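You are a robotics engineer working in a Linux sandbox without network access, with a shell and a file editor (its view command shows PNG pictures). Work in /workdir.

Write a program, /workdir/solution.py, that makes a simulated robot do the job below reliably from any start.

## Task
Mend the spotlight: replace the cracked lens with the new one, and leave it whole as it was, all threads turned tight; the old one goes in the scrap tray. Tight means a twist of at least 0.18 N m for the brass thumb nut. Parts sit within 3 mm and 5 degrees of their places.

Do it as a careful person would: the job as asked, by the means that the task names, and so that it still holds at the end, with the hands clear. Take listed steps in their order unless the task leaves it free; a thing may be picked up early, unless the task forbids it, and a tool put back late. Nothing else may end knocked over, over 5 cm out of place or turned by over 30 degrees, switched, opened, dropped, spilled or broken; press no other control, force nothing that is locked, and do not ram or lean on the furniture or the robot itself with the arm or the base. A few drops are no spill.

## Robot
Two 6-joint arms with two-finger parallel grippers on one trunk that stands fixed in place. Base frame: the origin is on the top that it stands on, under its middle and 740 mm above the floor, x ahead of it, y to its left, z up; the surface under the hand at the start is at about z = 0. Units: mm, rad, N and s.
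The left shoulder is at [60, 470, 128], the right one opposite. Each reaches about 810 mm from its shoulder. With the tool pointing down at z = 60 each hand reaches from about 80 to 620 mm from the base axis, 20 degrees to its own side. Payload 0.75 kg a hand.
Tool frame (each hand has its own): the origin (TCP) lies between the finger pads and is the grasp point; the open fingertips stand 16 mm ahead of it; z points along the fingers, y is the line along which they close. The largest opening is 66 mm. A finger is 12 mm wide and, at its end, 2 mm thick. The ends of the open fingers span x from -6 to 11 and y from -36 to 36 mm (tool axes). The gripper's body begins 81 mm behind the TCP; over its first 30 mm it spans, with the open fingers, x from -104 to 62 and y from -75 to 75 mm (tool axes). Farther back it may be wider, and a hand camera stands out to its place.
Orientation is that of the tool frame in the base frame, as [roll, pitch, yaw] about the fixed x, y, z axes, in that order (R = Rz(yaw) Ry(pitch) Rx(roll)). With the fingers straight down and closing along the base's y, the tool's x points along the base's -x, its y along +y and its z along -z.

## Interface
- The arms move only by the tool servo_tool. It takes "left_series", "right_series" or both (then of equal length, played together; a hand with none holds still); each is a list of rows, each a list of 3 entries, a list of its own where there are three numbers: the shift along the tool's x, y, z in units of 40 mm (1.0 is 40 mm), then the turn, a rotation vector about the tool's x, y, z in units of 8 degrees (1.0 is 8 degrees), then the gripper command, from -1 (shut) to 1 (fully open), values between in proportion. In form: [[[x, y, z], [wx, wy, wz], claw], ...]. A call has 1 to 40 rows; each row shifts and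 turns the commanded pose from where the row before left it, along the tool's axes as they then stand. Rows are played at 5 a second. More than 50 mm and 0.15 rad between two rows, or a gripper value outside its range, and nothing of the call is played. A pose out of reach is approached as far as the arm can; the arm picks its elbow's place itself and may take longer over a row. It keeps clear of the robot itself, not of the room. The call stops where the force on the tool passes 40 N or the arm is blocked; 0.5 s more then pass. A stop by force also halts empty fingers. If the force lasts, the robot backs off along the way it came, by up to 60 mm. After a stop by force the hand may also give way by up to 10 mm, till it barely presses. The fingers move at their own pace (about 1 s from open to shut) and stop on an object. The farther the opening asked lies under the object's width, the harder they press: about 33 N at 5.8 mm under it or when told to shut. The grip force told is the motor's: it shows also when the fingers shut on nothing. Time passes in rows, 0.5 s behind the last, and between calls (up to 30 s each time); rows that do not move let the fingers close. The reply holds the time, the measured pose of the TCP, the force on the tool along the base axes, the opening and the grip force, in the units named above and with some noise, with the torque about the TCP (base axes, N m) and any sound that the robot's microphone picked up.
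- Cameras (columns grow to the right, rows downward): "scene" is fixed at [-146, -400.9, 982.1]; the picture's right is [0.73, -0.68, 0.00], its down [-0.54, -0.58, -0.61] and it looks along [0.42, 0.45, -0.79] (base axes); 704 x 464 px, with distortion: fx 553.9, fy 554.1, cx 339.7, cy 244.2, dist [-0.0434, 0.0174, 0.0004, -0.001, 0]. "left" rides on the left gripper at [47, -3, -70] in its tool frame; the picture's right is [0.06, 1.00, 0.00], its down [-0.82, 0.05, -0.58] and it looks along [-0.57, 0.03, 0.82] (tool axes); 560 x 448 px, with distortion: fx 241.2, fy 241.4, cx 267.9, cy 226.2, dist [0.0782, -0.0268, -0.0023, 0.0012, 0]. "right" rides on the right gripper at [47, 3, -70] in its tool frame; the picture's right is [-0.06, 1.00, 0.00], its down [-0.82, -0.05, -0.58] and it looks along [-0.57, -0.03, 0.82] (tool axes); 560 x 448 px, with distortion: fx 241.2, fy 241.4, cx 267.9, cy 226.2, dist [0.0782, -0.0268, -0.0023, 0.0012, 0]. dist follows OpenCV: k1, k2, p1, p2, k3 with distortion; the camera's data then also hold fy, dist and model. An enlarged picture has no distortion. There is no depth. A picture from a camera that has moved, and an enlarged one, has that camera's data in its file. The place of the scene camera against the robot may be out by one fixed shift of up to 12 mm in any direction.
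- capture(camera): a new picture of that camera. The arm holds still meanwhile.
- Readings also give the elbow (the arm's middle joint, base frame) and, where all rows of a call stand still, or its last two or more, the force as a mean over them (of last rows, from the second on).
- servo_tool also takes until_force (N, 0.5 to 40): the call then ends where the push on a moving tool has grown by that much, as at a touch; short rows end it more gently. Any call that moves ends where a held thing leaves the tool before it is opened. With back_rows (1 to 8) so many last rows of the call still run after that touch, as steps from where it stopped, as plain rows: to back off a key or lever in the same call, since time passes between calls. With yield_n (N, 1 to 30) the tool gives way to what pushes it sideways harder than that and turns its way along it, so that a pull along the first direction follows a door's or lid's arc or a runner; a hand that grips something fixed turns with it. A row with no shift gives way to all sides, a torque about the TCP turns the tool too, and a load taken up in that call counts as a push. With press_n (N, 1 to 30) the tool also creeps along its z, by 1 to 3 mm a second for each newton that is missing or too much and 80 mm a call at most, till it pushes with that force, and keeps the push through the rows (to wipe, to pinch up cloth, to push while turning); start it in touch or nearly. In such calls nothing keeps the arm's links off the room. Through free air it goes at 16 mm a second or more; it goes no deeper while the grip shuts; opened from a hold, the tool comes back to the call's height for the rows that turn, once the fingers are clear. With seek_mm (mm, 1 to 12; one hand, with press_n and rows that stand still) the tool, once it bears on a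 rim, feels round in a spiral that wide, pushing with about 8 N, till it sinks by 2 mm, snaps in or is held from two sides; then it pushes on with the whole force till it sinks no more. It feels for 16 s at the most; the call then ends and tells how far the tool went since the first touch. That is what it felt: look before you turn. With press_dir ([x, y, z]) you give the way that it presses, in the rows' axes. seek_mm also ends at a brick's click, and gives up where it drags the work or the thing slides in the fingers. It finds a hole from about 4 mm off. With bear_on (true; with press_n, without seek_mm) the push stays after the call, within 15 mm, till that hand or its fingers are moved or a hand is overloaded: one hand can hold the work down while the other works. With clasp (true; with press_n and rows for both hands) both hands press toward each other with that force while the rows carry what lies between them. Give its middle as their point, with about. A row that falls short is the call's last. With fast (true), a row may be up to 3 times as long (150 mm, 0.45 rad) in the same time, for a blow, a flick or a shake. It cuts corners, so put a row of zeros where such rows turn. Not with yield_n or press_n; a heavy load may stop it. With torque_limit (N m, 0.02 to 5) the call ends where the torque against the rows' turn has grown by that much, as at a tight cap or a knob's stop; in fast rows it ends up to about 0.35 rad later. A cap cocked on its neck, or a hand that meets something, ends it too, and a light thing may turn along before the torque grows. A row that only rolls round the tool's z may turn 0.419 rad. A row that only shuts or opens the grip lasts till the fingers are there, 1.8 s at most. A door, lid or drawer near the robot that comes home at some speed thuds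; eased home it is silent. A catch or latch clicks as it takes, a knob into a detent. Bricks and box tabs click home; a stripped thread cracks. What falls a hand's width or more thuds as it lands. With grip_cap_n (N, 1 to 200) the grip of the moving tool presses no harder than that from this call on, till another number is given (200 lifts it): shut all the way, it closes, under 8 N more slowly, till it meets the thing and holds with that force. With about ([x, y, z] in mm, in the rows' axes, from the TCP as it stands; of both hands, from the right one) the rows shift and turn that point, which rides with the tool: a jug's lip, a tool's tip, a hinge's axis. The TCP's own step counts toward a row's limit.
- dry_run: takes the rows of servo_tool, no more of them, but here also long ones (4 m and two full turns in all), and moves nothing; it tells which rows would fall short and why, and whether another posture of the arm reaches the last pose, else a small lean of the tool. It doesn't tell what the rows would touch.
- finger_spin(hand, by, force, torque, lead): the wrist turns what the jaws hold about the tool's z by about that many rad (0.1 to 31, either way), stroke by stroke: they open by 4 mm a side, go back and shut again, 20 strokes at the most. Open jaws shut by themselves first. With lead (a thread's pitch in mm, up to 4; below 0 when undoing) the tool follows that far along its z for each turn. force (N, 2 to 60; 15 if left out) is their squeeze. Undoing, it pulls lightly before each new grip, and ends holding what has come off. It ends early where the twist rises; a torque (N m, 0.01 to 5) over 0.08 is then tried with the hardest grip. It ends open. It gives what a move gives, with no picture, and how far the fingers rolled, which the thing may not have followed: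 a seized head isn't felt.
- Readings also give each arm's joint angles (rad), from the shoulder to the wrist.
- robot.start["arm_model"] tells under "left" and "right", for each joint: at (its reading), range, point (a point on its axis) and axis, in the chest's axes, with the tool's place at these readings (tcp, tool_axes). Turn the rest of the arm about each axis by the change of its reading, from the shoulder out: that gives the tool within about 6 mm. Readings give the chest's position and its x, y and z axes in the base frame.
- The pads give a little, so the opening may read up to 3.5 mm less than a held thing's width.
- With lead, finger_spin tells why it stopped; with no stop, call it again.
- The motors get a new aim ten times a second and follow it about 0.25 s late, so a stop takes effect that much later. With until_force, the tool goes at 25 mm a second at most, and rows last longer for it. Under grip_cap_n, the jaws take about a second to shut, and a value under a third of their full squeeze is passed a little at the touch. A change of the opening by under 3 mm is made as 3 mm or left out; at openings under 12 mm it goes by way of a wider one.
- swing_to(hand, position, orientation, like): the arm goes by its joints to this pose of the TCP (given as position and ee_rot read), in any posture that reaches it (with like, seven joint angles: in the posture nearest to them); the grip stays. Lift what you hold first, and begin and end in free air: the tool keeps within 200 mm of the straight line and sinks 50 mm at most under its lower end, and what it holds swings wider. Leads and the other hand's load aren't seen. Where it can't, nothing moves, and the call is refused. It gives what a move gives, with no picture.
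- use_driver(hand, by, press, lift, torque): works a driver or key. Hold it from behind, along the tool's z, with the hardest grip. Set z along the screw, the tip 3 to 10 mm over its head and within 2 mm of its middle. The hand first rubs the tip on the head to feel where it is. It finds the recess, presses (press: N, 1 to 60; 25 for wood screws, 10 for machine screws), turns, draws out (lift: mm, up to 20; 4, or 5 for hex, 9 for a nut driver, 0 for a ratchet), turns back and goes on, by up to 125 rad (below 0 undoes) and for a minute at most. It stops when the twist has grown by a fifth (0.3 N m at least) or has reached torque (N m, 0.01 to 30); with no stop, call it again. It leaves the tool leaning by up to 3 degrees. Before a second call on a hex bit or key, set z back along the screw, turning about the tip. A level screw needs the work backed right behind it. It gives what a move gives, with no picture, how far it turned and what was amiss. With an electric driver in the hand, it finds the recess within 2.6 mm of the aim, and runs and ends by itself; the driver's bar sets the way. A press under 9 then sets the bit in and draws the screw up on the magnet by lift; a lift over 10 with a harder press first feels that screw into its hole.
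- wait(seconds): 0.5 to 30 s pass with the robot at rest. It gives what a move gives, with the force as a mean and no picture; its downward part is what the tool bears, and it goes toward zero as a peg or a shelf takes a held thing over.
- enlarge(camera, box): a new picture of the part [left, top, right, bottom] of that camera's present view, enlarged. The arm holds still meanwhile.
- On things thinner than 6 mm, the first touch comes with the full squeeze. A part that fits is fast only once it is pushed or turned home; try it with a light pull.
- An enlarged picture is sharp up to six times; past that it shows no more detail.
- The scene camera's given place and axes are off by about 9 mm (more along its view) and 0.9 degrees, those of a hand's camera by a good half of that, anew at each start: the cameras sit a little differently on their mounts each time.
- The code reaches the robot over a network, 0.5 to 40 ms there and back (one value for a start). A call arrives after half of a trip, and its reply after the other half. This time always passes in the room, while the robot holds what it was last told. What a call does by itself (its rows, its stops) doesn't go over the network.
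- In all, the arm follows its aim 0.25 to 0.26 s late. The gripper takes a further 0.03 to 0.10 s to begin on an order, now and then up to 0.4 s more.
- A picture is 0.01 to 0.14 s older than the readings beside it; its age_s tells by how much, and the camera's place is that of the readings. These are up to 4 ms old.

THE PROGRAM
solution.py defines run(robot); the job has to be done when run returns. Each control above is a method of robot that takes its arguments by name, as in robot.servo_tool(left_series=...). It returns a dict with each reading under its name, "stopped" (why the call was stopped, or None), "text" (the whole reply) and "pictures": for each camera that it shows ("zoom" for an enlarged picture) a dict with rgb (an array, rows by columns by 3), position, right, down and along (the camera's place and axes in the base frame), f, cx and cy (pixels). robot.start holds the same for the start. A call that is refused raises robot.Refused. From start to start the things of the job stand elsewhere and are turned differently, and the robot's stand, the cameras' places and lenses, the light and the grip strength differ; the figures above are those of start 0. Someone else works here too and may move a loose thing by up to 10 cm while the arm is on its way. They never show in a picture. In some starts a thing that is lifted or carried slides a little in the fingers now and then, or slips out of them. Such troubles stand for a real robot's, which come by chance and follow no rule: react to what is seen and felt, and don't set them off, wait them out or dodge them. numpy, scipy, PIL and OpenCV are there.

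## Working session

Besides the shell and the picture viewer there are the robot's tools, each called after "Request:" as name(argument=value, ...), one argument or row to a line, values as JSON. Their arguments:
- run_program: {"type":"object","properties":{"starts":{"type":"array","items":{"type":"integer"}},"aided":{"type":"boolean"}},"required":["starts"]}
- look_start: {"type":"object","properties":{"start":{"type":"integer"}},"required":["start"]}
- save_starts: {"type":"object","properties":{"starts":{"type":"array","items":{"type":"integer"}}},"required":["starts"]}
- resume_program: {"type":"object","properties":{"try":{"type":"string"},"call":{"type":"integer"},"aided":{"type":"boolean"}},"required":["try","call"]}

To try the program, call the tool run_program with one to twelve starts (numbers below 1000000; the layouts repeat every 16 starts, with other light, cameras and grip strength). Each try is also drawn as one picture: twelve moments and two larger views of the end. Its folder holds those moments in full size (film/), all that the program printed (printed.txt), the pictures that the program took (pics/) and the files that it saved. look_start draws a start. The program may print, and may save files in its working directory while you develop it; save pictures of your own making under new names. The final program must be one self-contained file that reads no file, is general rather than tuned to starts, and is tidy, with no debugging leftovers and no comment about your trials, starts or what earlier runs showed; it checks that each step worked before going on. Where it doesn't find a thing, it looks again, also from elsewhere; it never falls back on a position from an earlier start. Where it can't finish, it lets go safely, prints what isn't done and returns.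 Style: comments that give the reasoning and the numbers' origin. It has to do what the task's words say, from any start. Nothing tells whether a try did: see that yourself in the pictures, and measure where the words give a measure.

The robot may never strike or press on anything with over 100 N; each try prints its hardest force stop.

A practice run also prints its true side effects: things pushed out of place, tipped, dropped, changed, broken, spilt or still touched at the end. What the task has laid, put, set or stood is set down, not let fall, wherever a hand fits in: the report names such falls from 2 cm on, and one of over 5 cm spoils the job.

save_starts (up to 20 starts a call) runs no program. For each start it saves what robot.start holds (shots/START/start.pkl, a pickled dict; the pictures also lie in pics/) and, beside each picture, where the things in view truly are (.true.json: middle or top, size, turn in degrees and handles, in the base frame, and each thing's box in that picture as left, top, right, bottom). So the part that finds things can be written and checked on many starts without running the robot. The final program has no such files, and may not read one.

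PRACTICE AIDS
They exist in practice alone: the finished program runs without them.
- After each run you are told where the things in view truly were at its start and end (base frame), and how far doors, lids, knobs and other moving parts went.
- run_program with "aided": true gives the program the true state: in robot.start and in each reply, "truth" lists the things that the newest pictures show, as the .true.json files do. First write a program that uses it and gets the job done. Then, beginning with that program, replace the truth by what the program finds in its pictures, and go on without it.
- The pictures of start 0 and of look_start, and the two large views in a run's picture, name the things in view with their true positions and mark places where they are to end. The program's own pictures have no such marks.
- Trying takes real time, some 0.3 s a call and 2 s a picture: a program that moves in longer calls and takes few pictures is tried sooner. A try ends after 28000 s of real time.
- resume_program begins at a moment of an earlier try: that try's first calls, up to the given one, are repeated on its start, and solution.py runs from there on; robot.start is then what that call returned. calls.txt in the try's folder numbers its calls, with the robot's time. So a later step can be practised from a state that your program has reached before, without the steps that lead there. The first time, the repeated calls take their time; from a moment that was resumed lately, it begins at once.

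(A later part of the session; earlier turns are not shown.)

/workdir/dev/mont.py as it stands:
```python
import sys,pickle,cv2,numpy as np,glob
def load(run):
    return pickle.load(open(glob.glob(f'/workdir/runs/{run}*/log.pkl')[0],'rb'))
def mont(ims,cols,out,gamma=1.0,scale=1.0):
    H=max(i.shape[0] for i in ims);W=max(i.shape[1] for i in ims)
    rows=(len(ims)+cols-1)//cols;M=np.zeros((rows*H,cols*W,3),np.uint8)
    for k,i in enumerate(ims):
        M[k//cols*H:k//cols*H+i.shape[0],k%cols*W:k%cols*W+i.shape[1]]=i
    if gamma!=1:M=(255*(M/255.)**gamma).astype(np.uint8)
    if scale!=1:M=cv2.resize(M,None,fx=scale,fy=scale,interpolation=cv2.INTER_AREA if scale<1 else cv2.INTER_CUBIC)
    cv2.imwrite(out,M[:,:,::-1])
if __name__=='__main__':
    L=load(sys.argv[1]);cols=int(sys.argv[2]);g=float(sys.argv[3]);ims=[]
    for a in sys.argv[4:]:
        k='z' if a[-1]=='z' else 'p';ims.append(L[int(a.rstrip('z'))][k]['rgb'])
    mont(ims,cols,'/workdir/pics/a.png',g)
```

```bash
cd /workdir/runs; cat 022_start2/log.txt | sed -e 's/lean \[[^]]*\]//' -e "s/'brass thumb nut', //g" | cut -c1-190
```

```text
[   0    0.0] resumed tool [ 280.52 -140.02  181.06]  aim-read [ 1.06 -3.26 -5.87  0.06] F [-0.6  3.8 11.5] M [-0.43  0.11 -0.1 ] w 22.7 32.5 
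[ 359    0.0] TRUTH [([154.0, -247.0, 9.0], 140.0, 0), ([290.0, -140.0, 166.0], 110.0, 0)]
[ 360  544.8] turned 0.29 tool [ 281.27 -139.63  180.74]  aim-read [ 0.36 -3.66 -6.06 -0.85] F [0.7 2.  7. ] M [-0.03 -0.12  0.07] w 22.7 32.6 
[ 361  544.8] TRUTH [([154.0, -247.0, 9.0], 140.0, 0), ([290.0, -140.0, 166.0], 7.0, 0)]
[ 363  549.9] miss [-0.31  1.38  5.47 -0.31 -0.45  0.49]
[ 364  550.9] shut tool [ 280.23 -140.92  175.06]  aim-read [ 1.36 -2.36 -0.16  0.17] F [-0.2  2.7  4. ] M [-0.07  0.16 -0.05] w 23.0 32.5 
[ 365  554.2] turned 1.18 tool [ 280.95 -141.05  174.07]  aim-read [ 0.56 -2.26 -0.05 -0.76] F [0.1 0.1 2.9] M [ 0.09 -0.22  0.09] w 22.7 33.2 
[ 366  554.2] TRUTH [([154.0, -247.0, 9.0], 140.0, 0), ([290.0, -140.0, 165.0], 53.0, 0)]
[ 368  558.5] miss [ 0.26  2.16  6.01  0.06 -0.83  0.9 ]
[ 369  559.5] shut tool [ 279.22 -141.41  173.73]  aim-read [ 2.17 -1.03  3.63  0.23] F [-3.4 -5.   0.6] M [ 0.08 -0.1  -0.09] w 22.7 32.5 
[ 370  562.8] turned 2.07 tool [ 280.89 -142.    173.27]  aim-read [ 0.57 -0.43  3.24 -0.54] F [0.6 1.3 5.3] M [-0.01 -0.14  0.1 ] w 22.7 32.8 
[ 371  562.8] TRUTH [([154.0, -247.0, 9.0], 140.0, 0), ([290.0, -140.0, 164.0], 98.0, 0)]
[ 373  567.1] miss [-1.32  1.29  3.55  0.23 -0.78  1.  ]
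[ 374  568.1] shut tool [ 280.98 -140.26  175.64]  aim-read [ 0.53 -0.93  4.44  0.47] F [-2.5 -3.5  0. ] M [ 0.09  0.02 -0.08] w 23.0 33.2 
[ 375  571.4] turned 2.96 tool [ 281.49 -140.4   175.11]  aim-read [ 0.03 -0.83  4.05 -0.59] F [-2.  -2.5  0.3] M [-0.02 -0.12  0.11] w 22.7 32.9 
[ 376  571.4] TRUTH [([154.0, -247.0, 9.0], 140.0, 0), ([290.0, -140.0, 164.0], 142.0, 0)]
[ 378  576.0] miss [-0.82  0.61  1.32  0.32 -0.85  0.6 ]
[ 379  576.9] shut tool [ 280.95 -140.14  176.84]  aim-read [-0.16 -0.26  4.48  0.35] F [-0.4 -2.3  0. ] M [-0.01  0.09 -0.09] w 23.0 33.6 
[ 380  580.2] turned 3.86 tool [ 281.2  -140.2   176.35]  aim-read [-0.36 -0.16  4.09 -0.82] F [-0.2  0.   2.4] M [ 0.03 -0.04  0.11] w 22.7 32.8 
[ 381  580.2] TRUTH [([154.0, -247.0, 9.0], 140.0, 0), ([290.0, -140.0, 163.0], -173.0, 0)]
[ 383  584.6] miss [-0.88  0.15  0.52  0.31 -0.82  0.86]
[ 384  585.5] shut tool [ 281.21 -140.11  176.71]  aim-read [-0.95  0.11  4.48  0.35] F [-0.9 -1.2  0.4] M [ 0.01  0.11 -0.02] w 23.0 33.3 
[ 385  588.8] turned 4.75 tool [ 281.43 -140.24  176.31]  aim-read [-1.15  0.21  3.99 -0.59] F [ 0.3 -1.8  0.7] M [ 0.16 -0.16  0.11] w 22.7 32.7 
[ 386  588.8] TRUTH [([154.0, -247.0, 9.0], 140.0, 0), ([290.0, -140.0, 162.0], -128.0, 0)]
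[ 388  593.1] miss [-1.06 -0.4  -0.19  0.19 -0.79  0.98]
[ 389  594.1] shut tool [ 281.9  -139.55  176.49]  aim-read [-2.18 -0.3   4.1   0.58] F [ 0.6 -0.5  0.8] M [-0.04  0.1  -0.08] w 23.0 33.3 
[ 389  594.1] CHECKPOINT slow5 call 389
[ 390  595.0]   4.770 j7 -2.678 tool [ 282.05 -139.67  176.49]  aim-read [-2.28 -0.2   4.08 -0.45] F [-0.4 -1.4 -0.2] M [ 0.02 -0.12  0.15] w 23.0 33.1 
[ 391  596.0]   4.794 j7 -2.529 tool [ 281.95 -139.83  176.53]  aim-read [-2.18 -0.1   4.06 -0.45] F [-2.1 -2.6 -0.4] M [ 0.04 -0.2   0.11] w 23.0 32.9 
[ 392  597.1]   4.818 j7 -2.372 tool [ 281.94 -139.95  176.49]  aim-read [-2.18  0.    4.03  0.  ] F [-0.4 -1.7  0.1] M [0.12 0.1  0.1 ] w 23.0 33.4 
[ 393  598.2]   4.842 j7 -2.217 tool [ 281.91 -140.05  176.45]  aim-read [-2.18  0.1   4.01  0.18] F [ 1.  -0.9  0.8] M [0.08 0.21 0.01] w 23.0 32.3 
[ 394  599.2]   4.866 j7 -2.073 tool [ 281.95 -140.13  176.37]  aim-read [-2.18  0.2   4.08 -0.1 ] F [2.7 2.9 3.4] M [0.04 0.14 0.06] w 22.7 33.3 
[ 395  600.1]   4.890 j7 -1.924 tool [ 282.08 -140.13  176.41]  aim-read [-2.38  0.3   3.96 -0.22] F [3.7 4.2 5. ] M [-0.3   0.14  0.11] w 22.7 33.2 
[ 396  600.1] TRUTH [([154.0, -247.0, 9.0], 140.0, 0), ([290.0, -140.0, 162.0], -176.0, 0)]
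[ 397  601.1]   4.913 j7 -1.775 tool [ 281.99 -140.3   176.57]  aim-read [-2.28  0.4   3.94 -0.16] F [-1.9 -4.   0.4] M [ 0.24 -0.19  0.13] w 22.7 33.3 
[ 398  602.0]   4.937 j7 -1.622 tool [ 281.88 -140.33  176.44]  aim-read [-2.18  0.5   3.91 -0.09] F [ 0.4 -0.2  0. ] M [0.18 0.07 0.12] w 22.7 33.0 
[ 399  603.0]   4.961 j7 -1.468 tool [ 281.91 -140.33  176.36]  aim-read [-2.18  0.5   3.99  0.14] F [-0.2 -2.3  0.2] M [0.24 0.02 0.09] w 22.7 32.6 
[ 400  603.9]   4.985 j7 -1.328 tool [ 281.77 -140.47  176.4 ]  aim-read [-2.08  0.6   3.96 -0.43] F [-2.2 -5.3 -0.7] M [ 0.28 -0.29  0.1 ] w 22.7 33.0 
[ 401  604.9]   5.009 j7 -1.176 tool [ 281.69 -140.45  176.4 ]  aim-read [-1.98  0.6   3.94 -0.43] F [1.8 0.4 1.7] M [ 0.1  -0.13  0.08] w 22.7 33.0 
[ 402  606.0]   5.033 j7 -1.025 tool [ 281.58 -140.5   176.48]  aim-read [-1.88  0.6   3.92 -0.25] F [0.3 0.5 0.9] M [ 0.12 -0.11  0.11] w 22.7 33.3 
[ 403  606.0] TRUTH [([154.0, -247.0, 9.0], 140.0, 0), ([290.0, -140.0, 162.0], 133.0, 0)]
[ 404  607.0]   5.057 j7 -0.869 tool [ 281.35 -140.5   176.3 ]  aim-read [-1.58  0.6   4.09  0.09] F [-1.4 -1.4 -0.1] M [ 0.16 -0.01  0.1 ] w 22.7 33.2 
[ 405  608.0]   5.081 j7 -0.726 tool [ 281.2  -140.6   176.22]  aim-read [-1.48  0.6   4.07 -0.31] F [-1.1 -1.8 -1. ] M [ 0.08 -0.16  0.16] w 22.7 32.6 
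[ 406  608.9]   5.104 j7 -0.578 tool [ 281.11 -140.56  176.24]  aim-read [-1.38  0.6   4.04 -0.54] F [-0.8 -2.7 -0.1] M [ 0.06 -0.2   0.13] w 22.7 33.0 
[ 407  609.8]   5.128 j7 -0.426 tool [ 281.03 -140.56  176.24]  aim-read [-1.28  0.6   4.02 -0.43] F [-1.3 -1.8  0.4] M [-0.02 -0.17  0.11] w 22.7 32.6 
[ 408  610.8]   5.152 j7 -0.276 tool [ 280.98 -140.44  176.16]  aim-read [-1.28  0.5   4.1  -0.43] F [0.9 2.2 2.4] M [-0.14  0.04  0.12] w 22.7 33.1 
[ 409  611.8]   5.176 j7 -0.122 tool [ 280.89 -140.45  176.15]  aim-read [-1.18  0.5   4.07 -0.21] F [-0.3 -2.  -0.2] M [0.08 0.04 0.13] w 22.7 33.2 
[ 410  611.8] TRUTH [([154.0, -247.0, 9.0], 140.0, 0), ([290.0, -140.0, 161.0], 82.0, 0)]
[ 411  612.8]   5.200 j7 0.024 tool [ 280.81 -140.37  176.15]  aim-read [-1.08  0.4   4.05 -0.38] F [-1.  -1.8 -0.2] M [0.04 0.03 0.12] w 22.7 33.4 
[ 412  613.9]   5.224 j7 0.178 tool [ 280.85 -140.36  176.17]  aim-read [-1.08  0.4   4.02 -0.1 ] F [-0.4 -2.9  1.2] M [0.09 0.03 0.1 ] w 22.7 32.8 
[ 413  614.8]   5.248 j7 0.326 tool [ 280.89 -140.36  176.24]  aim-read [-1.18  0.4   3.9  -0.22] F [-1.5 -2.1  0.3] M [0.11 0.09 0.14] w 22.7 33.6 
[ 414  615.7]   5.272 j7 0.476 tool [ 280.93 -140.2   176.18]  aim-read [-1.18  0.3   3.88 -0.22] F [-0.5 -1.5  0.7] M [0.03 0.12 0.12] w 22.7 33.4 
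[ 415  616.7]   5.295 j7 0.630 tool [ 280.92 -140.07  176.12]  aim-read [-1.18  0.2   3.85  0.01] F [-0.2 -1.3  0. ] M [0.16 0.17 0.08] w 22.7 33.0 
[ 416  617.6]   5.319 j7 0.777 tool [ 280.81 -139.97  176.12]  aim-read [-1.08  0.1   3.83 -0.22] F [-0.3 -3.5  0.2] M [0.16 0.12 0.12] w 22.7 33.2 
[ 417  617.6] TRUTH [([154.0, -247.0, 9.0], 140.0, 0), ([290.0, -140.0, 161.0], 31.0, 0)]
[ 418  618.8]   5.343 j7 0.934 tool [ 280.91 -139.93  176.17]  aim-read [-1.18  0.1   3.8   0.18] F [-2.  -4.1  0.4] M [0.22 0.1  0.06] w 22.7 33.2 
[ 419  619.8]   5.367 j7 1.079 tool [ 280.86 -139.89  176.12]  aim-read [-1.18  0.    3.78 -0.1 ] F [0.8 0.4 1.1] M [0.13 0.15 0.1 ] w 22.7 32.9 
[ 420  620.7]   5.391 j7 1.232 tool [ 280.95 -139.76  176.02]  aim-read [-1.18 -0.1   3.86  0.14] F [-1.3 -2.7  0.4] M [0.2  0.16 0.09] w 22.7 32.8 
[ 421  621.6]   5.415 j7 1.382 tool [ 280.69 -139.47  175.97]  aim-read [-0.88 -0.4   3.93  0.03] F [2.1 0.6 0.5] M [0.2  0.12 0.1 ] w 22.7 32.9 
[ 422  622.6]   5.439 j7 1.531 tool [ 280.79 -139.42  175.97]  aim-read [-0.98 -0.5   3.91  0.03] F [0.3 0.5 0.1] M [0.13 0.13 0.07] w 22.7 32.7 
[ 423  623.7]   5.463 j7 1.679 tool [ 280.75 -139.44  175.94]  aim-read [-0.98 -0.5   3.88 -0.14] F [-0.9 -4.2 -0.5] M [ 0.23 -0.04  0.11] w 22.7 32.5 
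[ 424  623.7] TRUTH [([154.0, -247.0, 9.0], 140.0, 0), ([290.0, -140.0, 161.0], -21.0, 0)]
[ 425  624.7]   5.486 j7 1.831 tool [ 280.85 -139.34  175.98]  aim-read [-1.08 -0.6   3.86 -0.02] F [-2.5 -5.1 -0.5] M [ 0.32 -0.13  0.08] w 22.7 33.0 
[ 426  625.7]   5.510 j7 1.983 tool [ 280.99 -139.32  175.92]  aim-read [-1.18 -0.6   3.84  0.04] F [-2.6 -5.8  0.5] M [ 0.32 -0.1   0.1 ] w 22.7 33.2 
[ 427  626.6]   5.534 j7 2.128 tool [ 281.03 -139.23  175.98]  aim-read [-1.18 -0.6   3.81 -0.24] F [-2.7 -5.5  0.3] M [ 0.31 -0.18  0.09] w 22.7 32.4 
[ 428  627.5]   5.558 j7 2.279 tool [ 281.11 -139.2   175.87]  aim-read [-1.28 -0.7   3.89 -0.13] F [-3.3 -4.5 -0.2] M [ 0.29 -0.16  0.1 ] w 22.7 33.0 
[ 429  628.5]   5.582 j7 2.429 tool [ 281.2  -139.23  175.86]  aim-read [-1.38 -0.7   3.86 -0.13] F [-2.6 -5.3  0.7] M [ 0.29 -0.1   0.09] w 22.7 33.0 
[ 430  629.4]   5.606 j7 2.576 tool [ 281.37 -139.27  175.9 ]  aim-read [-1.58 -0.6   3.84 -0.3 ] F [-1.  -2.8  0. ] M [ 0.06 -0.23  0.11] w 22.7 32.9 
[ 431  629.4] TRUTH [([154.0, -247.0, 9.0], 140.0, 0), ([290.0, -140.0, 161.0], -72.0, 0)]
[ 433  633.8] miss [ -0.76  -1.05  -0.39   0.01  -0.79 -10.46]
[ 434  634.7] shut tool [ 281.83 -139.63  175.98]  aim-read [-2.72 -0.44  3.63  0.64] F [0.7 0.7 0.5] M [-0.16  0.08 -0.1 ] w 23.0 33.6 
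[ 434  634.7] CHECKPOINT slow6 call 434
[ 435  635.7]   5.630 j7 -2.876 tool [ 281.91 -139.67  175.95]  aim-read [-2.82 -0.44  3.6  -0.28] F [-0.2 -0.3 -0.6] M [ 0.04 -0.24  0.1 ] w 23.0 33.3 
[ 436  636.6]   5.654 j7 -2.724 tool [ 281.87 -139.82  175.96]  aim-read [-2.82 -0.24  3.68 -0.28] F [-2.1 -3.9 -0.6] M [ 0.02 -0.23  0.11] w 23.0 33.3 
[ 437  637.5]   5.677 j7 -2.570 tool [ 281.93 -139.97  175.93]  aim-read [-2.82 -0.14  3.65  0.01] F [-2.6 -5.3  0.3] M [ 0.23 -0.03  0.08] w 23.0 32.8 
[ 438  638.5]   5.701 j7 -2.424 tool [ 282.01 -140.01  175.85]  aim-read [-2.82 -0.04  3.63 -0.17] F [1.5 0.5 0.8] M [0.04 0.17 0.14] w 23.0 33.4 
[ 439  639.4]   5.725 j7 -2.273 tool [ 281.98 -140.05  175.86]  aim-read [-2.82  0.06  3.61 -0.17] F [0.5 0.1 0.7] M [0.17 0.16 0.09] w 23.0 32.8 
[ 440  640.5]   5.749 j7 -2.124 tool [ 281.93 -140.03  175.88]  aim-read [-2.82 -0.14  3.58 -0.16] F [1.8 0.5 2.4] M [0.05 0.06 0.15] w 22.7 32.7 
[ 441  640.5] TRUTH [([154.0, -247.0, 9.0], 140.0, 0), ([290.0, -140.0, 161.0], -120.0, 0)]
[ 442  641.6]   5.773 j7 -1.966 tool [ 281.88 -140.05  175.94]  aim-read [-2.82 -0.14  3.56  0.24] F [ 0.3 -1.7  0. ] M [0.32 0.02 0.13] w 22.7 33.2 
[ 443  642.5]   5.797 j7 -1.821 tool [ 281.86 -140.15  175.9 ]  aim-read [-2.82 -0.04  3.53 -0.04] F [-0.2 -2.3  0.8] M [ 0.35 -0.04  0.13] w 22.7 32.9 
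[ 444  643.5]   5.821 j7 -1.670 tool [ 281.87 -140.21  175.87]  aim-read [-2.72  0.06  3.61  0.08] F [1.2 0.  1.6] M [ 0.24 -0.19  0.14] w 22.7 32.7 
[ 445  644.4]   5.845 j7 -1.520 tool [ 281.81 -140.31  175.82]  aim-read [-2.72  0.16  3.59  0.02] F [ 0.1 -1.2  0.4] M [ 0.33 -0.12  0.11] w 22.7 32.7 
[ 446  645.3]   5.868 j7 -1.369 tool [ 281.8  -140.32  175.83]  aim-read [-2.62  0.16  3.56  0.14] F [-0.7 -1.2  0.5] M [ 0.34 -0.14  0.11] w 22.7 32.7 
[ 447  646.3]   5.892 j7 -1.220 tool [ 281.66 -140.47  175.69]  aim-read [-2.52  0.26  3.64  0.03] F [ 0.9 -1.1  2.3] M [ 0.2  -0.21  0.12] w 22.7 33.3 
[ 448  646.3] TRUTH [([154.0, -247.0, 9.0], 140.0, 0), ([290.0, -140.0, 161.0], -171.0, 0)]
[ 449  647.3]   5.916 j7 -1.070 tool [ 281.5  -140.37  175.71]  aim-read [-2.42  0.26  3.61 -0.08] F [ 1.  -1.1  1.8] M [ 0.12 -0.17  0.14] w 22.7 33.1 
[ 450  648.2]   5.940 j7 -0.918 tool [ 281.43 -140.5   175.68]  aim-read [-2.32  0.36  3.59  0.15] F [0.7 1.5 2.2] M [ 0.03 -0.2   0.14] w 22.7 33.5 
[ 451  649.2]   5.964 j7 -0.766 tool [ 281.28 -140.58  175.57]  aim-read [-2.22  0.46  3.77  0.21] F [-0.3 -1.4  0.7] M [ 0.17 -0.11  0.11] w 22.7 32.6 
[ 452  650.2]   5.988 j7 -0.620 tool [ 281.24 -140.63  175.55]  aim-read [-2.12  0.46  3.74  0.03] F [1.9 0.9 2.4] M [-0.08 -0.06  0.14] w 22.7 32.6 
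[ 453  651.1]   6.012 j7 -0.469 tool [ 281.14 -140.53  175.5 ]  aim-read [-2.02  0.46  3.72 -0.03] F [-0.8 -1.9  0.8] M [ 0.02 -0.15  0.16] w 22.7 33.2 
[ 454  652.1]   6.036 j7 -0.322 tool [ 280.99 -140.48  175.55]  aim-read [-1.92  0.36  3.69 -0.15] F [-1.7 -3.  -0.6] M [ 0.15 -0.14  0.11] w 22.7 32.8 
[ 455  652.1] TRUTH [([154.0, -247.0, 9.0], 140.0, 0), ([290.0, -140.0, 161.0], 138.0, 0)]
[ 456  653.0]   6.059 j7 -0.171 tool [ 280.99 -140.47  175.51]  aim-read [-1.82  0.36  3.77 -0.03] F [-1.7 -3.2  0.8] M [ 0.03 -0.09  0.2 ] w 22.7 32.9 
[ 457  654.0]   6.083 j7 -0.026 tool [ 281.05 -140.19  175.52]  aim-read [-1.92  0.06  3.65 -0.38] F [-0.4 -2.1  0. ] M [-0.07  0.04  0.31] w 22.7 33.1 
[ 458  655.1]   6.107 j7 0.120 tool [ 281.12 -140.1   175.53]  aim-read [-2.02 -0.04  3.62 -0.67] F [ 0.1 -2.9 -0.3] M [0.07 0.01 0.46] w 22.7 33.3 
[ 459  656.2]   6.131 j7 0.265 tool [ 280.87 -140.42  175.55]  aim-read [-1.72  0.26  3.6  -1.01] F [-2.7 -5.8  0.4] M [-0.11 -0.18  0.63] w 23.0 32.5 
[ 460  657.1]   6.155 j7 0.417 tool [ 279.84 -141.06  175.32]  aim-read [-0.62  0.86  3.87 -0.96] F [-1.1 -3.5  0.4] M [ 0.04 -0.15  0.6 ] w 23.5 33.3 
[ 461  658.0]   6.179 j7 0.581 tool [ 278.1  -141.32  175.58]  aim-read [ 0.98  1.16  3.65 -0.22] F [-2.8 -4.9  0.7] M [ 0.06 -0.14  0.23] w 23.8 33.3 
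[ 462  658.0] TRUTH [([154.0, -247.0, 9.0], 140.0, 0), ([290.0, -140.0, 161.0], 109.0, 0)]
[ 463  659.2]   6.203 j7 0.731 tool [ 276.05 -140.79  175.7 ]  aim-read [ 3.08  0.66  3.53 -0.34] F [-2.3 -1.9  2.9] M [-0.21  0.14  0.23] w 22.7 33.2 
[ 464  660.4]   6.226 j7 0.880 tool [ 274.92 -140.29  175.78]  aim-read [ 4.28  0.16  3.4  -0.51] F [-3.8 -4.8  2.3] M [-0.15  0.18  0.2 ] w 22.1 33.2 
[ 465  661.3]   6.250 j7 1.028 tool [ 273.7  -139.43  175.69]  aim-read [ 5.48 -0.74  3.48 -0.73] F [-2.6 -0.9  4.6] M [-0.22  0.13  0.19] w 21.8 32.6 
[ 466  662.3]   6.274 j7 1.166 tool [ 272.67 -138.79  175.94]  aim-read [ 6.58 -1.44  3.25 -1.64] F [-3.5 -3.7  3. ] M [-0.19  0.27  0.72] w 21.6 32.9 
[ 467  663.2]   6.298 j7 1.326 tool [ 272.26 -136.79  176.23]  aim-read [ 6.98 -3.44  2.83 -1.07] F [-5.6 -3.5  0.6] M [-0.12  0.03  0.26] w 19.9 32.8 
[ 468  664.2]   6.322 j7 1.473 tool [ 271.47 -134.9   176.35]  aim-read [ 7.78 -5.34  2.61 -1.41] F [-4.1 -1.9 -0.1] M [-0.03  0.19  0.36] w 17.9 32.8 
[ 469  664.2] TRUTH [([154.0, -247.0, 9.0], 140.0, 0), ([290.0, -140.0, 161.0], 103.0, 0)]
[ 470  665.1]   6.346 j7 1.616 tool [ 270.46 -132.8   176.43]  aim-read [ 8.88 -7.54  2.48 -1.97] F [-3.5 -2.7  0.5] M [0.03 0.29 0.59] w 16.8 32.4 
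[ 471  666.1]   6.370 j7 1.780 tool [ 271.16 -129.72  176.2 ]  aim-read [  8.18 -10.54   2.56  -1.27] F [-4.5  0.7 -6.1] M [0.13 0.02 0.05] w 12.3 33.0 
[ 472  667.0]   6.394 j7 1.930 tool [ 271.85 -127.67  176.31]  aim-read [  7.38 -12.64   2.33  -1.37] F [-2.6  5.7  0.5] M [-0.01  0.14  0.2 ] w 9.8 33.1 
[ 473  668.7]   # servo_tool {} time: 668.7 | stopped in row 2 (right hand): the held thing left the tool; the commanded pose is now the measured one
```

```bash
cd /workdir/dev; python3 kview.py 021_start2 3 10 39 40 41 24 25 26 31 36; ls ../runs/021_start5/pics | tail -12; cp ../pics/a.png ../pics/b.png; python3 - <<'EOF'
from mont import *
import glob
f=sorted(glob.glob('/workdir/runs/021_start5/pics/*right.png'))[-9:-3]
mont([cv2.imread(x)[:,:,::-1] for x in f],3,'/workdir/pics/a.png',1,.7)
EOF
```

```text
241_right.json
241_right.png
244_right.json
244_right.png
247_right.json
247_right.png
250_right.json
250_right.png
253_right.json
253_right.png
257_right.json
257_right.png
```

View /workdir/pics/b.png

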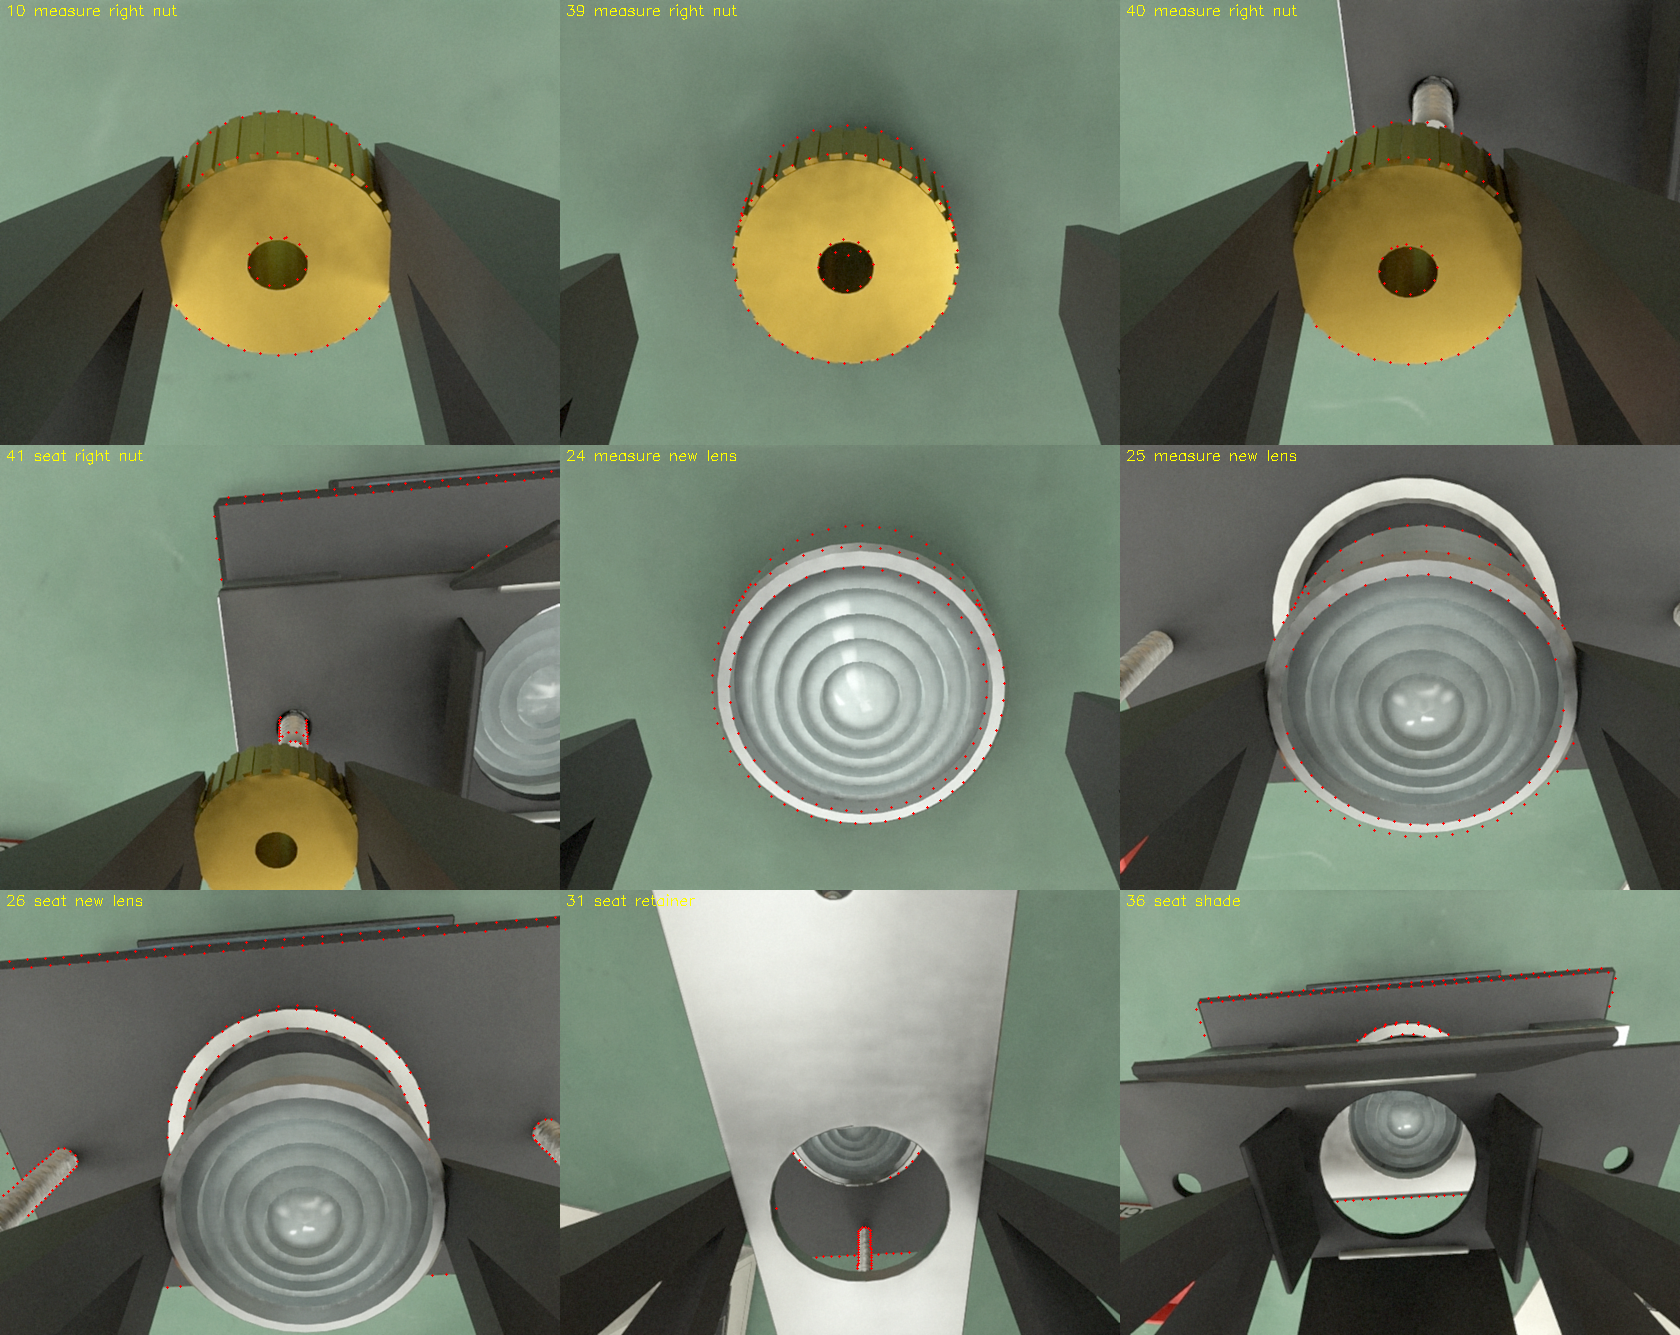

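View /workdir/pics/a.png

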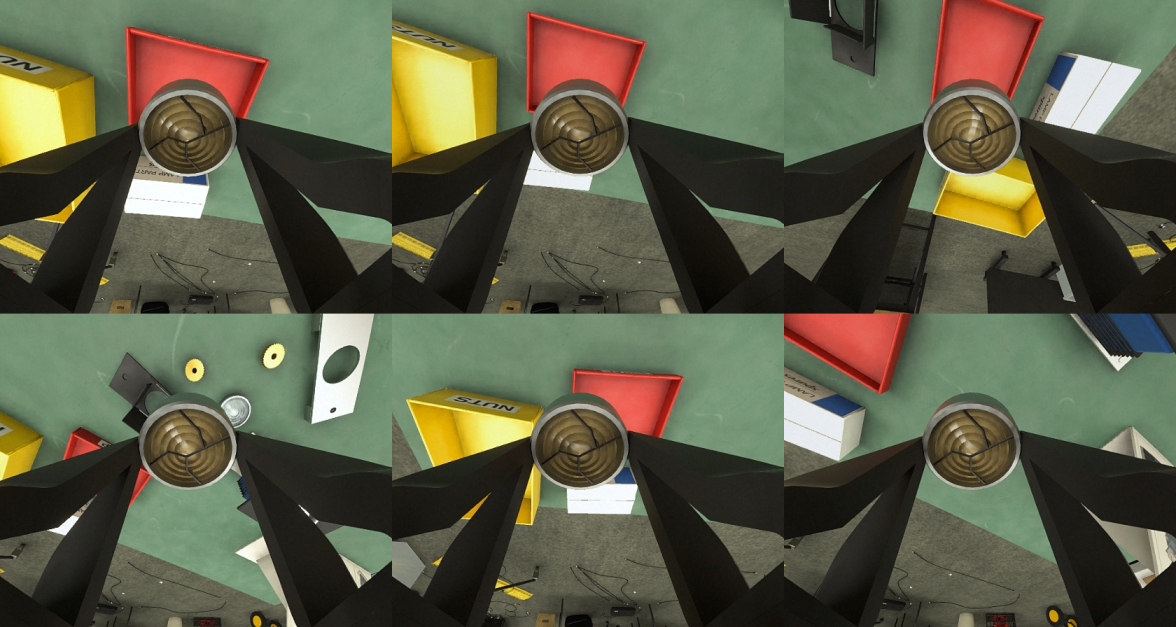

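```bash
cd /workdir/dev; cat build.sh; wc -l src/*.py *.py; cat src/a_geometry.py src/b_solids.py src/c_parts.py
```

```text
#!/bin/bash
# usage: build.sh [extra dev files]
cd /workdir/dev; cat src/*.py > core.py; cat core.py "$@" > /workdir/solution.py; python3 -m py_compile /workdir/solution.py
   140 src/a_geometry.py
   128 src/b_solids.py
    33 src/c_parts.py
   105 src/d_fit.py
   102 src/d_search.py
    75 src/e_arm.py
   241 src/f_control.py
   118 src/g_room.py
   206 src/h_job.py
   253 src/i_work.py
    34 ba2.py
  1401 core.py
    50 devtools.py
    31 kview.py
    16 mont.py
    13 plot.py
    20 t20.py
    29 t21.py
    20 t22.py
    14 t23.py
     9 y1.py
    18 y2.py
  3056 total
"""Mend the spotlight."""
import itertools

import cv2
import numpy as np
from scipy import ndimage
from scipy.spatial.transform import Rotation

# ---------------------------------------------------------------- poses (4 x 4, mm and rad)

UP = np.array([0., 0., 1.])
DEG = np.pi / 180


def rot(vector):
    return cv2.Rodrigues(np.asarray(vector, float))[0]


def rotvec(R):
    return Rotation.from_matrix(R).as_rotvec()


def frame(R=np.eye(3), p=(0, 0, 0)):
    T = np.eye(4)
    T[:3, :3], T[:3, 3] = R, p
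    return T


def shift(x=0., y=0., z=0.):
    return frame(p=(x, y, z))


def upright(x, y, z=0., yaw=0.):
    return frame(rot(UP * yaw), (x, y, z))


def inv(T):
    return frame(T[:3, :3].T, -T[:3, :3].T @ T[:3, 3])


def apply(T, points):
    return np.asarray(points, float) @ T[:3, :3].T + T[:3, 3]


def gap(A, B):
    """Shift and turn, in the outer frame's axes, that take pose A to pose B."""
    return np.r_[B[:3, 3] - A[:3, 3], rotvec(B[:3, :3] @ A[:3, :3].T)]


def moved(T, step):
    """The inverse of gap: pose T after that shift and turn."""
    return frame(rot(step[3:]) @ T[:3, :3], T[:3, 3] + step[:3])


def yaw_of(T):
    return np.arctan2(T[1, 0] - T[0, 1], T[0, 0] + T[1, 1])


def tilt_of(T):
    """Degrees between a pose's z and the vertical."""
    return np.degrees(np.arccos(np.clip(T[2, 2], -1, 1)))


def lean_of(tool):
    """The turn that takes fingers from straight down to where they point."""
    axis = np.cross(-UP, tool[:3, 2])
    return axis / np.sinc(np.arccos(np.clip(-tool[2, 2], -1, 1)) / np.pi)


def six(mm, degrees):
    """Spread of a pose: three lengths and three angles."""
    return np.r_[np.broadcast_to(mm, 3), np.broadcast_to(degrees, 3) * DEG]


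def wrap(angle, period=2 * np.pi):
    return (angle + period / 2) % period - period / 2


def hand_down(x, y, z, yaw=0.):
    """Tool pose with the fingers straight down; at yaw 0 they close along y."""
    return frame(rot(UP * yaw) @ np.diag([-1., 1., -1.]), (x, y, z))


class Picture:
    """A picture with its lens. Whoever took it corrects pose (the camera's) and sets the rest."""

    def __init__(self, data):
        self.rgb = np.asarray(data['rgb'])
        self.f = np.array([data['f'], data.get('fy', data['f'])])
        self.centre = np.array([data['cx'], data['cy']])
        self.dist = np.asarray(data.get('dist', np.zeros(5)), float)
        self.size = np.array(self.rgb.shape[1::-1])
        u, _, v = np.linalg.svd(np.c_[data['right'], data['down'], data['along']])
        self.pose = frame(u @ v, data['position'])
        self.q = self.tool = self.tint = None
        self.smooth = cv2.GaussianBlur(self.rgb.astype(np.float32), (0, 0), 0.7)
        self.free = np.ones(self.rgb.shape[:2], np.uint8)    # 0 where the fingers hide the view

    def project(self, points):
        """Pixels of world points."""
        X = apply(inv(self.pose), points)
        x, y = (X[..., i] / np.maximum(X[..., 2], 1e-3) for i in (0, 1))
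        k1, k2, p1, p2, k3 = self.dist
        r2 = np.minimum(x * x + y * y, 2.5)      # the polynomial folds back beyond the corners
        g = 1 + r2 * (k1 + r2 * (k2 + r2 * k3))
        return np.stack([x * g + 2 * p1 * x * y + p2 * (r2 + 2 * x * x),
                         y * g + p1 * (r2 + 2 * y * y) + 2 * p2 * x * y], -1) * self.f + self.centre

    def rays(self, pixels):
        """Unit directions, in the world, through pixels."""
        n = (np.asarray(pixels, float).reshape(-1, 1, 2) - self.centre) / self.f
        n = cv2.undistortPoints(n, np.eye(3), self.dist).reshape(-1, 2)
        d = np.c_[n, np.ones(len(n))] @ self.pose[:3, :3].T
        return d / np.linalg.norm(d, axis=1, keepdims=True)

    def on_level(self, pixels, z):
        """World points at height z that show at these pixels."""
        d, eye = self.rays(pixels), self.pose[:3, 3]
        return eye + d * ((z - eye[2]) / np.minimum(d[:, 2], -1e-3))[:, None]

    def box(self, points, margin):
        """The part of the picture, [left, top, right, bottom], that holds these world points."""
        u = self.project(points)
        low = np.clip(u.min(0) - margin, 0, self.size - 40)
        return [int(v) for v in np.r_[low, np.clip(u.max(0) + margin, low + 40, self.size)]]

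    def shows(self, points, margin=3):
        """Which world points fall inside the picture and beside the fingers."""
        u = self.project(points)
        ok = ((u > margin) & (u < self.size - 1 - margin)).all(-1)
        return ok & (apply(inv(self.pose), points)[..., 2] > 10) & (self.at(self.free, u) > 0)

    def at(self, image, pixels):
        i = np.clip(np.round(pixels), 0, self.size - 1).astype(int)
        return image[i[..., 1], i[..., 0]]

    def sample(self, image, points):
        """What an image of the picture's size holds where the world points show."""
        return self.at(image, self.project(points))


# ---------------------------------------------------------------- solids and their edges

def along(a, b, spacing):
    """Points, with their direction, spread over the line from a to b."""
    a, b = np.asarray(a, float), np.asarray(b, float)
    length = np.linalg.norm(b - a)
    n = int(length / spacing)
    return np.c_[a + ((np.arange(n) + .5) / max(n, 1))[:, None] * (b - a),
                 np.tile((b - a) / length, (n, 1))]


def around(x, y, z, r, spacing):
    """Points, with their direction, spread over a level circle."""
    n = max(12, int(2 * np.pi * r / spacing))
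    a = (np.arange(n) + .5) * 2 * np.pi / n
    c, s = np.cos(a), np.sin(a)
    return np.c_[x + r * c, y + r * s, z + 0 * a, -s, c, 0 * a]


def carried(T, edges):
    return np.c_[apply(T, edges[:, :3]), edges[:, 3:] @ T[:3, :3].T]


SKIN = 0.04     # mm that a solid is shrunk by, so that it doesn't hide its own edges


class Block:
    """A box with upright bores (x, y, r). With no spacing it only hides other things."""

    def __init__(self, a, b, bores=(), pose=np.eye(4), spacing=5.):
        self.lo, self.hi = np.minimum(a, b).astype(float), np.maximum(a, b).astype(float)
        self.bores, self.pose = bores, pose
        lines = [np.zeros((0, 6))]
        for axis in range(3 if spacing else 0):
            for corner in ((0, 0), (0, 1), (1, 0), (1, 1)):
                ends = [np.where(np.insert(corner, axis, end), self.hi, self.lo) for end in (0, 1)]
                lines.append(along(*ends, spacing))
        for x, y, r in bores if spacing else ():
            lines += [around(x, y, z, r, .7 * spacing) for z in (self.lo[2], self.hi[2])]
        self.lines = np.vstack(lines)

    def edges(self, eye):
        return self.lines

    def span(self, eye, rays):
        """Where each ray eye + t * ray enters and leaves."""
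        a, b = (self.lo + SKIN - eye) / rays, (self.hi - SKIN - eye) / rays
        return np.minimum(a, b).max(1), np.maximum(a, b).min(1)


class Plate(Block):
    """A dark box with bevelled edges. Of a bevel, the lower edge stands out against what lies
    behind it, and the upper one where the side below it is in view."""

    def __init__(self, a, b, bevel, bores=()):
        super().__init__(a, b, bores, spacing=0)
        self.rims = []
        for axis in (0, 1):
            for way, wall in ((-1, self.lo[axis]), (1, self.hi[axis])):
                def rim(inset, z):
                    ends = np.array([self.lo + 1, self.hi - 1])
                    ends[:, axis], ends[:, 2] = wall - way * inset, z
                    return along(*ends, 4.)
                facing = np.vstack([rim(bevel, self.hi[2]), rim(0, self.lo[2] + bevel)])
                self.rims.append((axis, way, wall, facing, rim(0, self.hi[2] - bevel)))
        self.lines = np.vstack([self.lines] + [around(x, y, z, r, min(3., r / 2))
                                               for x, y, r in bores for z in (self.lo[2], self.hi[2])])
        self.hi[2] -= bevel

    def edges(self, eye):
        return np.vstack([self.lines] + [facing if way * (eye[axis] - wall) > 0 else far
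                                         for axis, way, wall, facing, far in self.rims])


class Tube:
    """An upright cylinder, solid or with a bore."""

    def __init__(self, r, z0, z1, bore=0., pose=np.eye(4), spacing=3.):
        self.r, self.z, self.pose, self.spacing = r, (z0, z1), pose, spacing
        self.bores = [(0, 0, bore)] if bore else []
        self.lines = np.vstack([np.zeros((0, 6))] + [around(0, 0, z, radius, spacing)
                               for z in self.z for radius in (r, bore) if radius and spacing])

    def edges(self, eye):
        distance = np.hypot(eye[0], eye[1])
        if not self.spacing or distance < 1.5 * self.r:
            return self.lines
        flanks = np.arctan2(eye[1], eye[0]) + np.arccos(self.r / distance) * np.array([-1, 1])
        return np.vstack([self.lines] + [
            along(*[(self.r * np.cos(a), self.r * np.sin(a), z) for z in self.z], self.spacing)
            for a in flanks])

    def span(self, eye, rays):
        a, b = (rays[:, :2] ** 2).sum(1), rays[:, :2] @ eye[:2]
        root = np.sqrt(np.maximum(b * b - a * (eye[:2] @ eye[:2] - (self.r - SKIN) ** 2), 0))
        low, high = (self.z[0] + SKIN - eye[2]) / rays[:, 2], (self.z[1] - SKIN - eye[2]) / rays[:, 2]
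        return (np.maximum((-b - root) / a, np.minimum(low, high)),
                np.minimum((-b + root) / a, np.maximum(low, high)))


def hidden(things, eye, points):
    """Which points lie behind one of the things, a list of (solids, pose), as seen from eye."""
    behind = np.zeros(len(points), bool)
    for solids, pose in things:
        for solid in solids:
            back = inv(pose @ solid.pose)
            start = apply(back, eye)
            rays = apply(back, points) - start
            rays[np.abs(rays) < 1e-9] = 1e-9
            enter, leave = solid.span(start, rays)
            leave = np.minimum(leave, 1)
            hit = (enter < leave) & (leave > 0)
            for x, y, r in solid.bores:
                off = [np.hypot(*(start[:2] - (x, y) + t[:, None] * rays[:, :2]).T) for t in (enter, leave)]
                hit &= np.maximum(*off) > r + 2 * SKIN
            behind |= hit
    return behind


def edges_in_view(picture, things, others=()):
    """World points and directions of the things' edges that the picture should show."""
    eye = picture.pose[:3, 3]
    edges = np.vstack([carried(pose @ solid.pose, solid.edges(apply(inv(pose @ solid.pose), eye)))
                       for solids, pose in things for solid in solids])
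    edges = edges[picture.shows(edges[:, :3])]
    return edges[~hidden(list(things) + list(others), eye, edges[:, :3])]


# ---------------------------------------------------------------- the spotlight's parts
# Sizes are measured from pictures. Each part's origin is the middle of its underside, the body's lies
# on the table, and the studs stand on the y axis.

SIDES = (-1, 1)
STUD_Y, STUD_TOP = 60., 164.
DECK_Z, SEAT_TOP, SHADE_Z, NUT_Z = 125., 131., 148., 152.
THREAD_TOP, PITCH = 158., 1.        # above the thread the stud is a plain pilot; M6

BODY = [Plate((-42.5, -75, 116.8), (42.5, 75, DECK_Z), 1.1),
        Block((-39, -84.4, 0), (39, 84.4, 4), spacing=8),       # foot plate
        Block((-40, -54, 10), (40, 54, 117), spacing=0),        # housing
        Block((-12, -66, 4), (12, 66, 95), spacing=0),          # yoke
        Tube(31, DECK_Z, SEAT_TOP, bore=27.6, spacing=4),       # the lens's seat
        Tube(19.85, DECK_Z, DECK_Z + .1, spacing=6)]            # reflector
for stud in (shift(y=-STUD_Y), shift(y=STUD_Y)):
    BODY += [Tube(3, DECK_Z, STUD_TOP - 2.4, pose=stud, spacing=2),
             Tube(2, STUD_TOP - .01, STUD_TOP, pose=stud, spacing=1)]

LENS = [Tube(26, 0, 18, bore=22.9), Tube(22.9, 0, 15, spacing=0)]

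STUD_HOLES = [(0, side * STUD_Y, 3.95) for side in SIDES]
RETAINER = [Block((-27.75, -73.1, 18), (27.75, 73.1, 23), [(0, 0, 21.05)] + STUD_HOLES, spacing=4)]
RETAINER += [Block((-27.75, side * 47.2, 0), (27.75, side * 73.1, 18)) for side in SIDES]

SHADE = [Plate((-27.9, -73.1, 0), (27.9, 73.1, 4), .25, [(0, 0, 22)] + STUD_HOLES)]
for half in (upright(0, 0), upright(0, 0, 0, np.pi)):       # a long flap, a short one and a hinge pin
    SHADE += [Block((-.95, -28.8, 0), (.95, 28.8, 47.3), pose=half @ frame(rot((0, .249, 0)), (26.1, 0, 6))),
              Block((-19.85, 25.6, 4), (19.85, 28, 29.4), pose=half),
              Tube(.5, -19.7, 19.7, pose=half @ frame(rot((np.pi / 2, 0, 0)), (25.2, 0, 7.25)), spacing=5)]

NUT = [Tube(13.05, 6.5, 17, bore=3.2, spacing=2), Tube(8, 0, 6.5, bore=3.2)]
```

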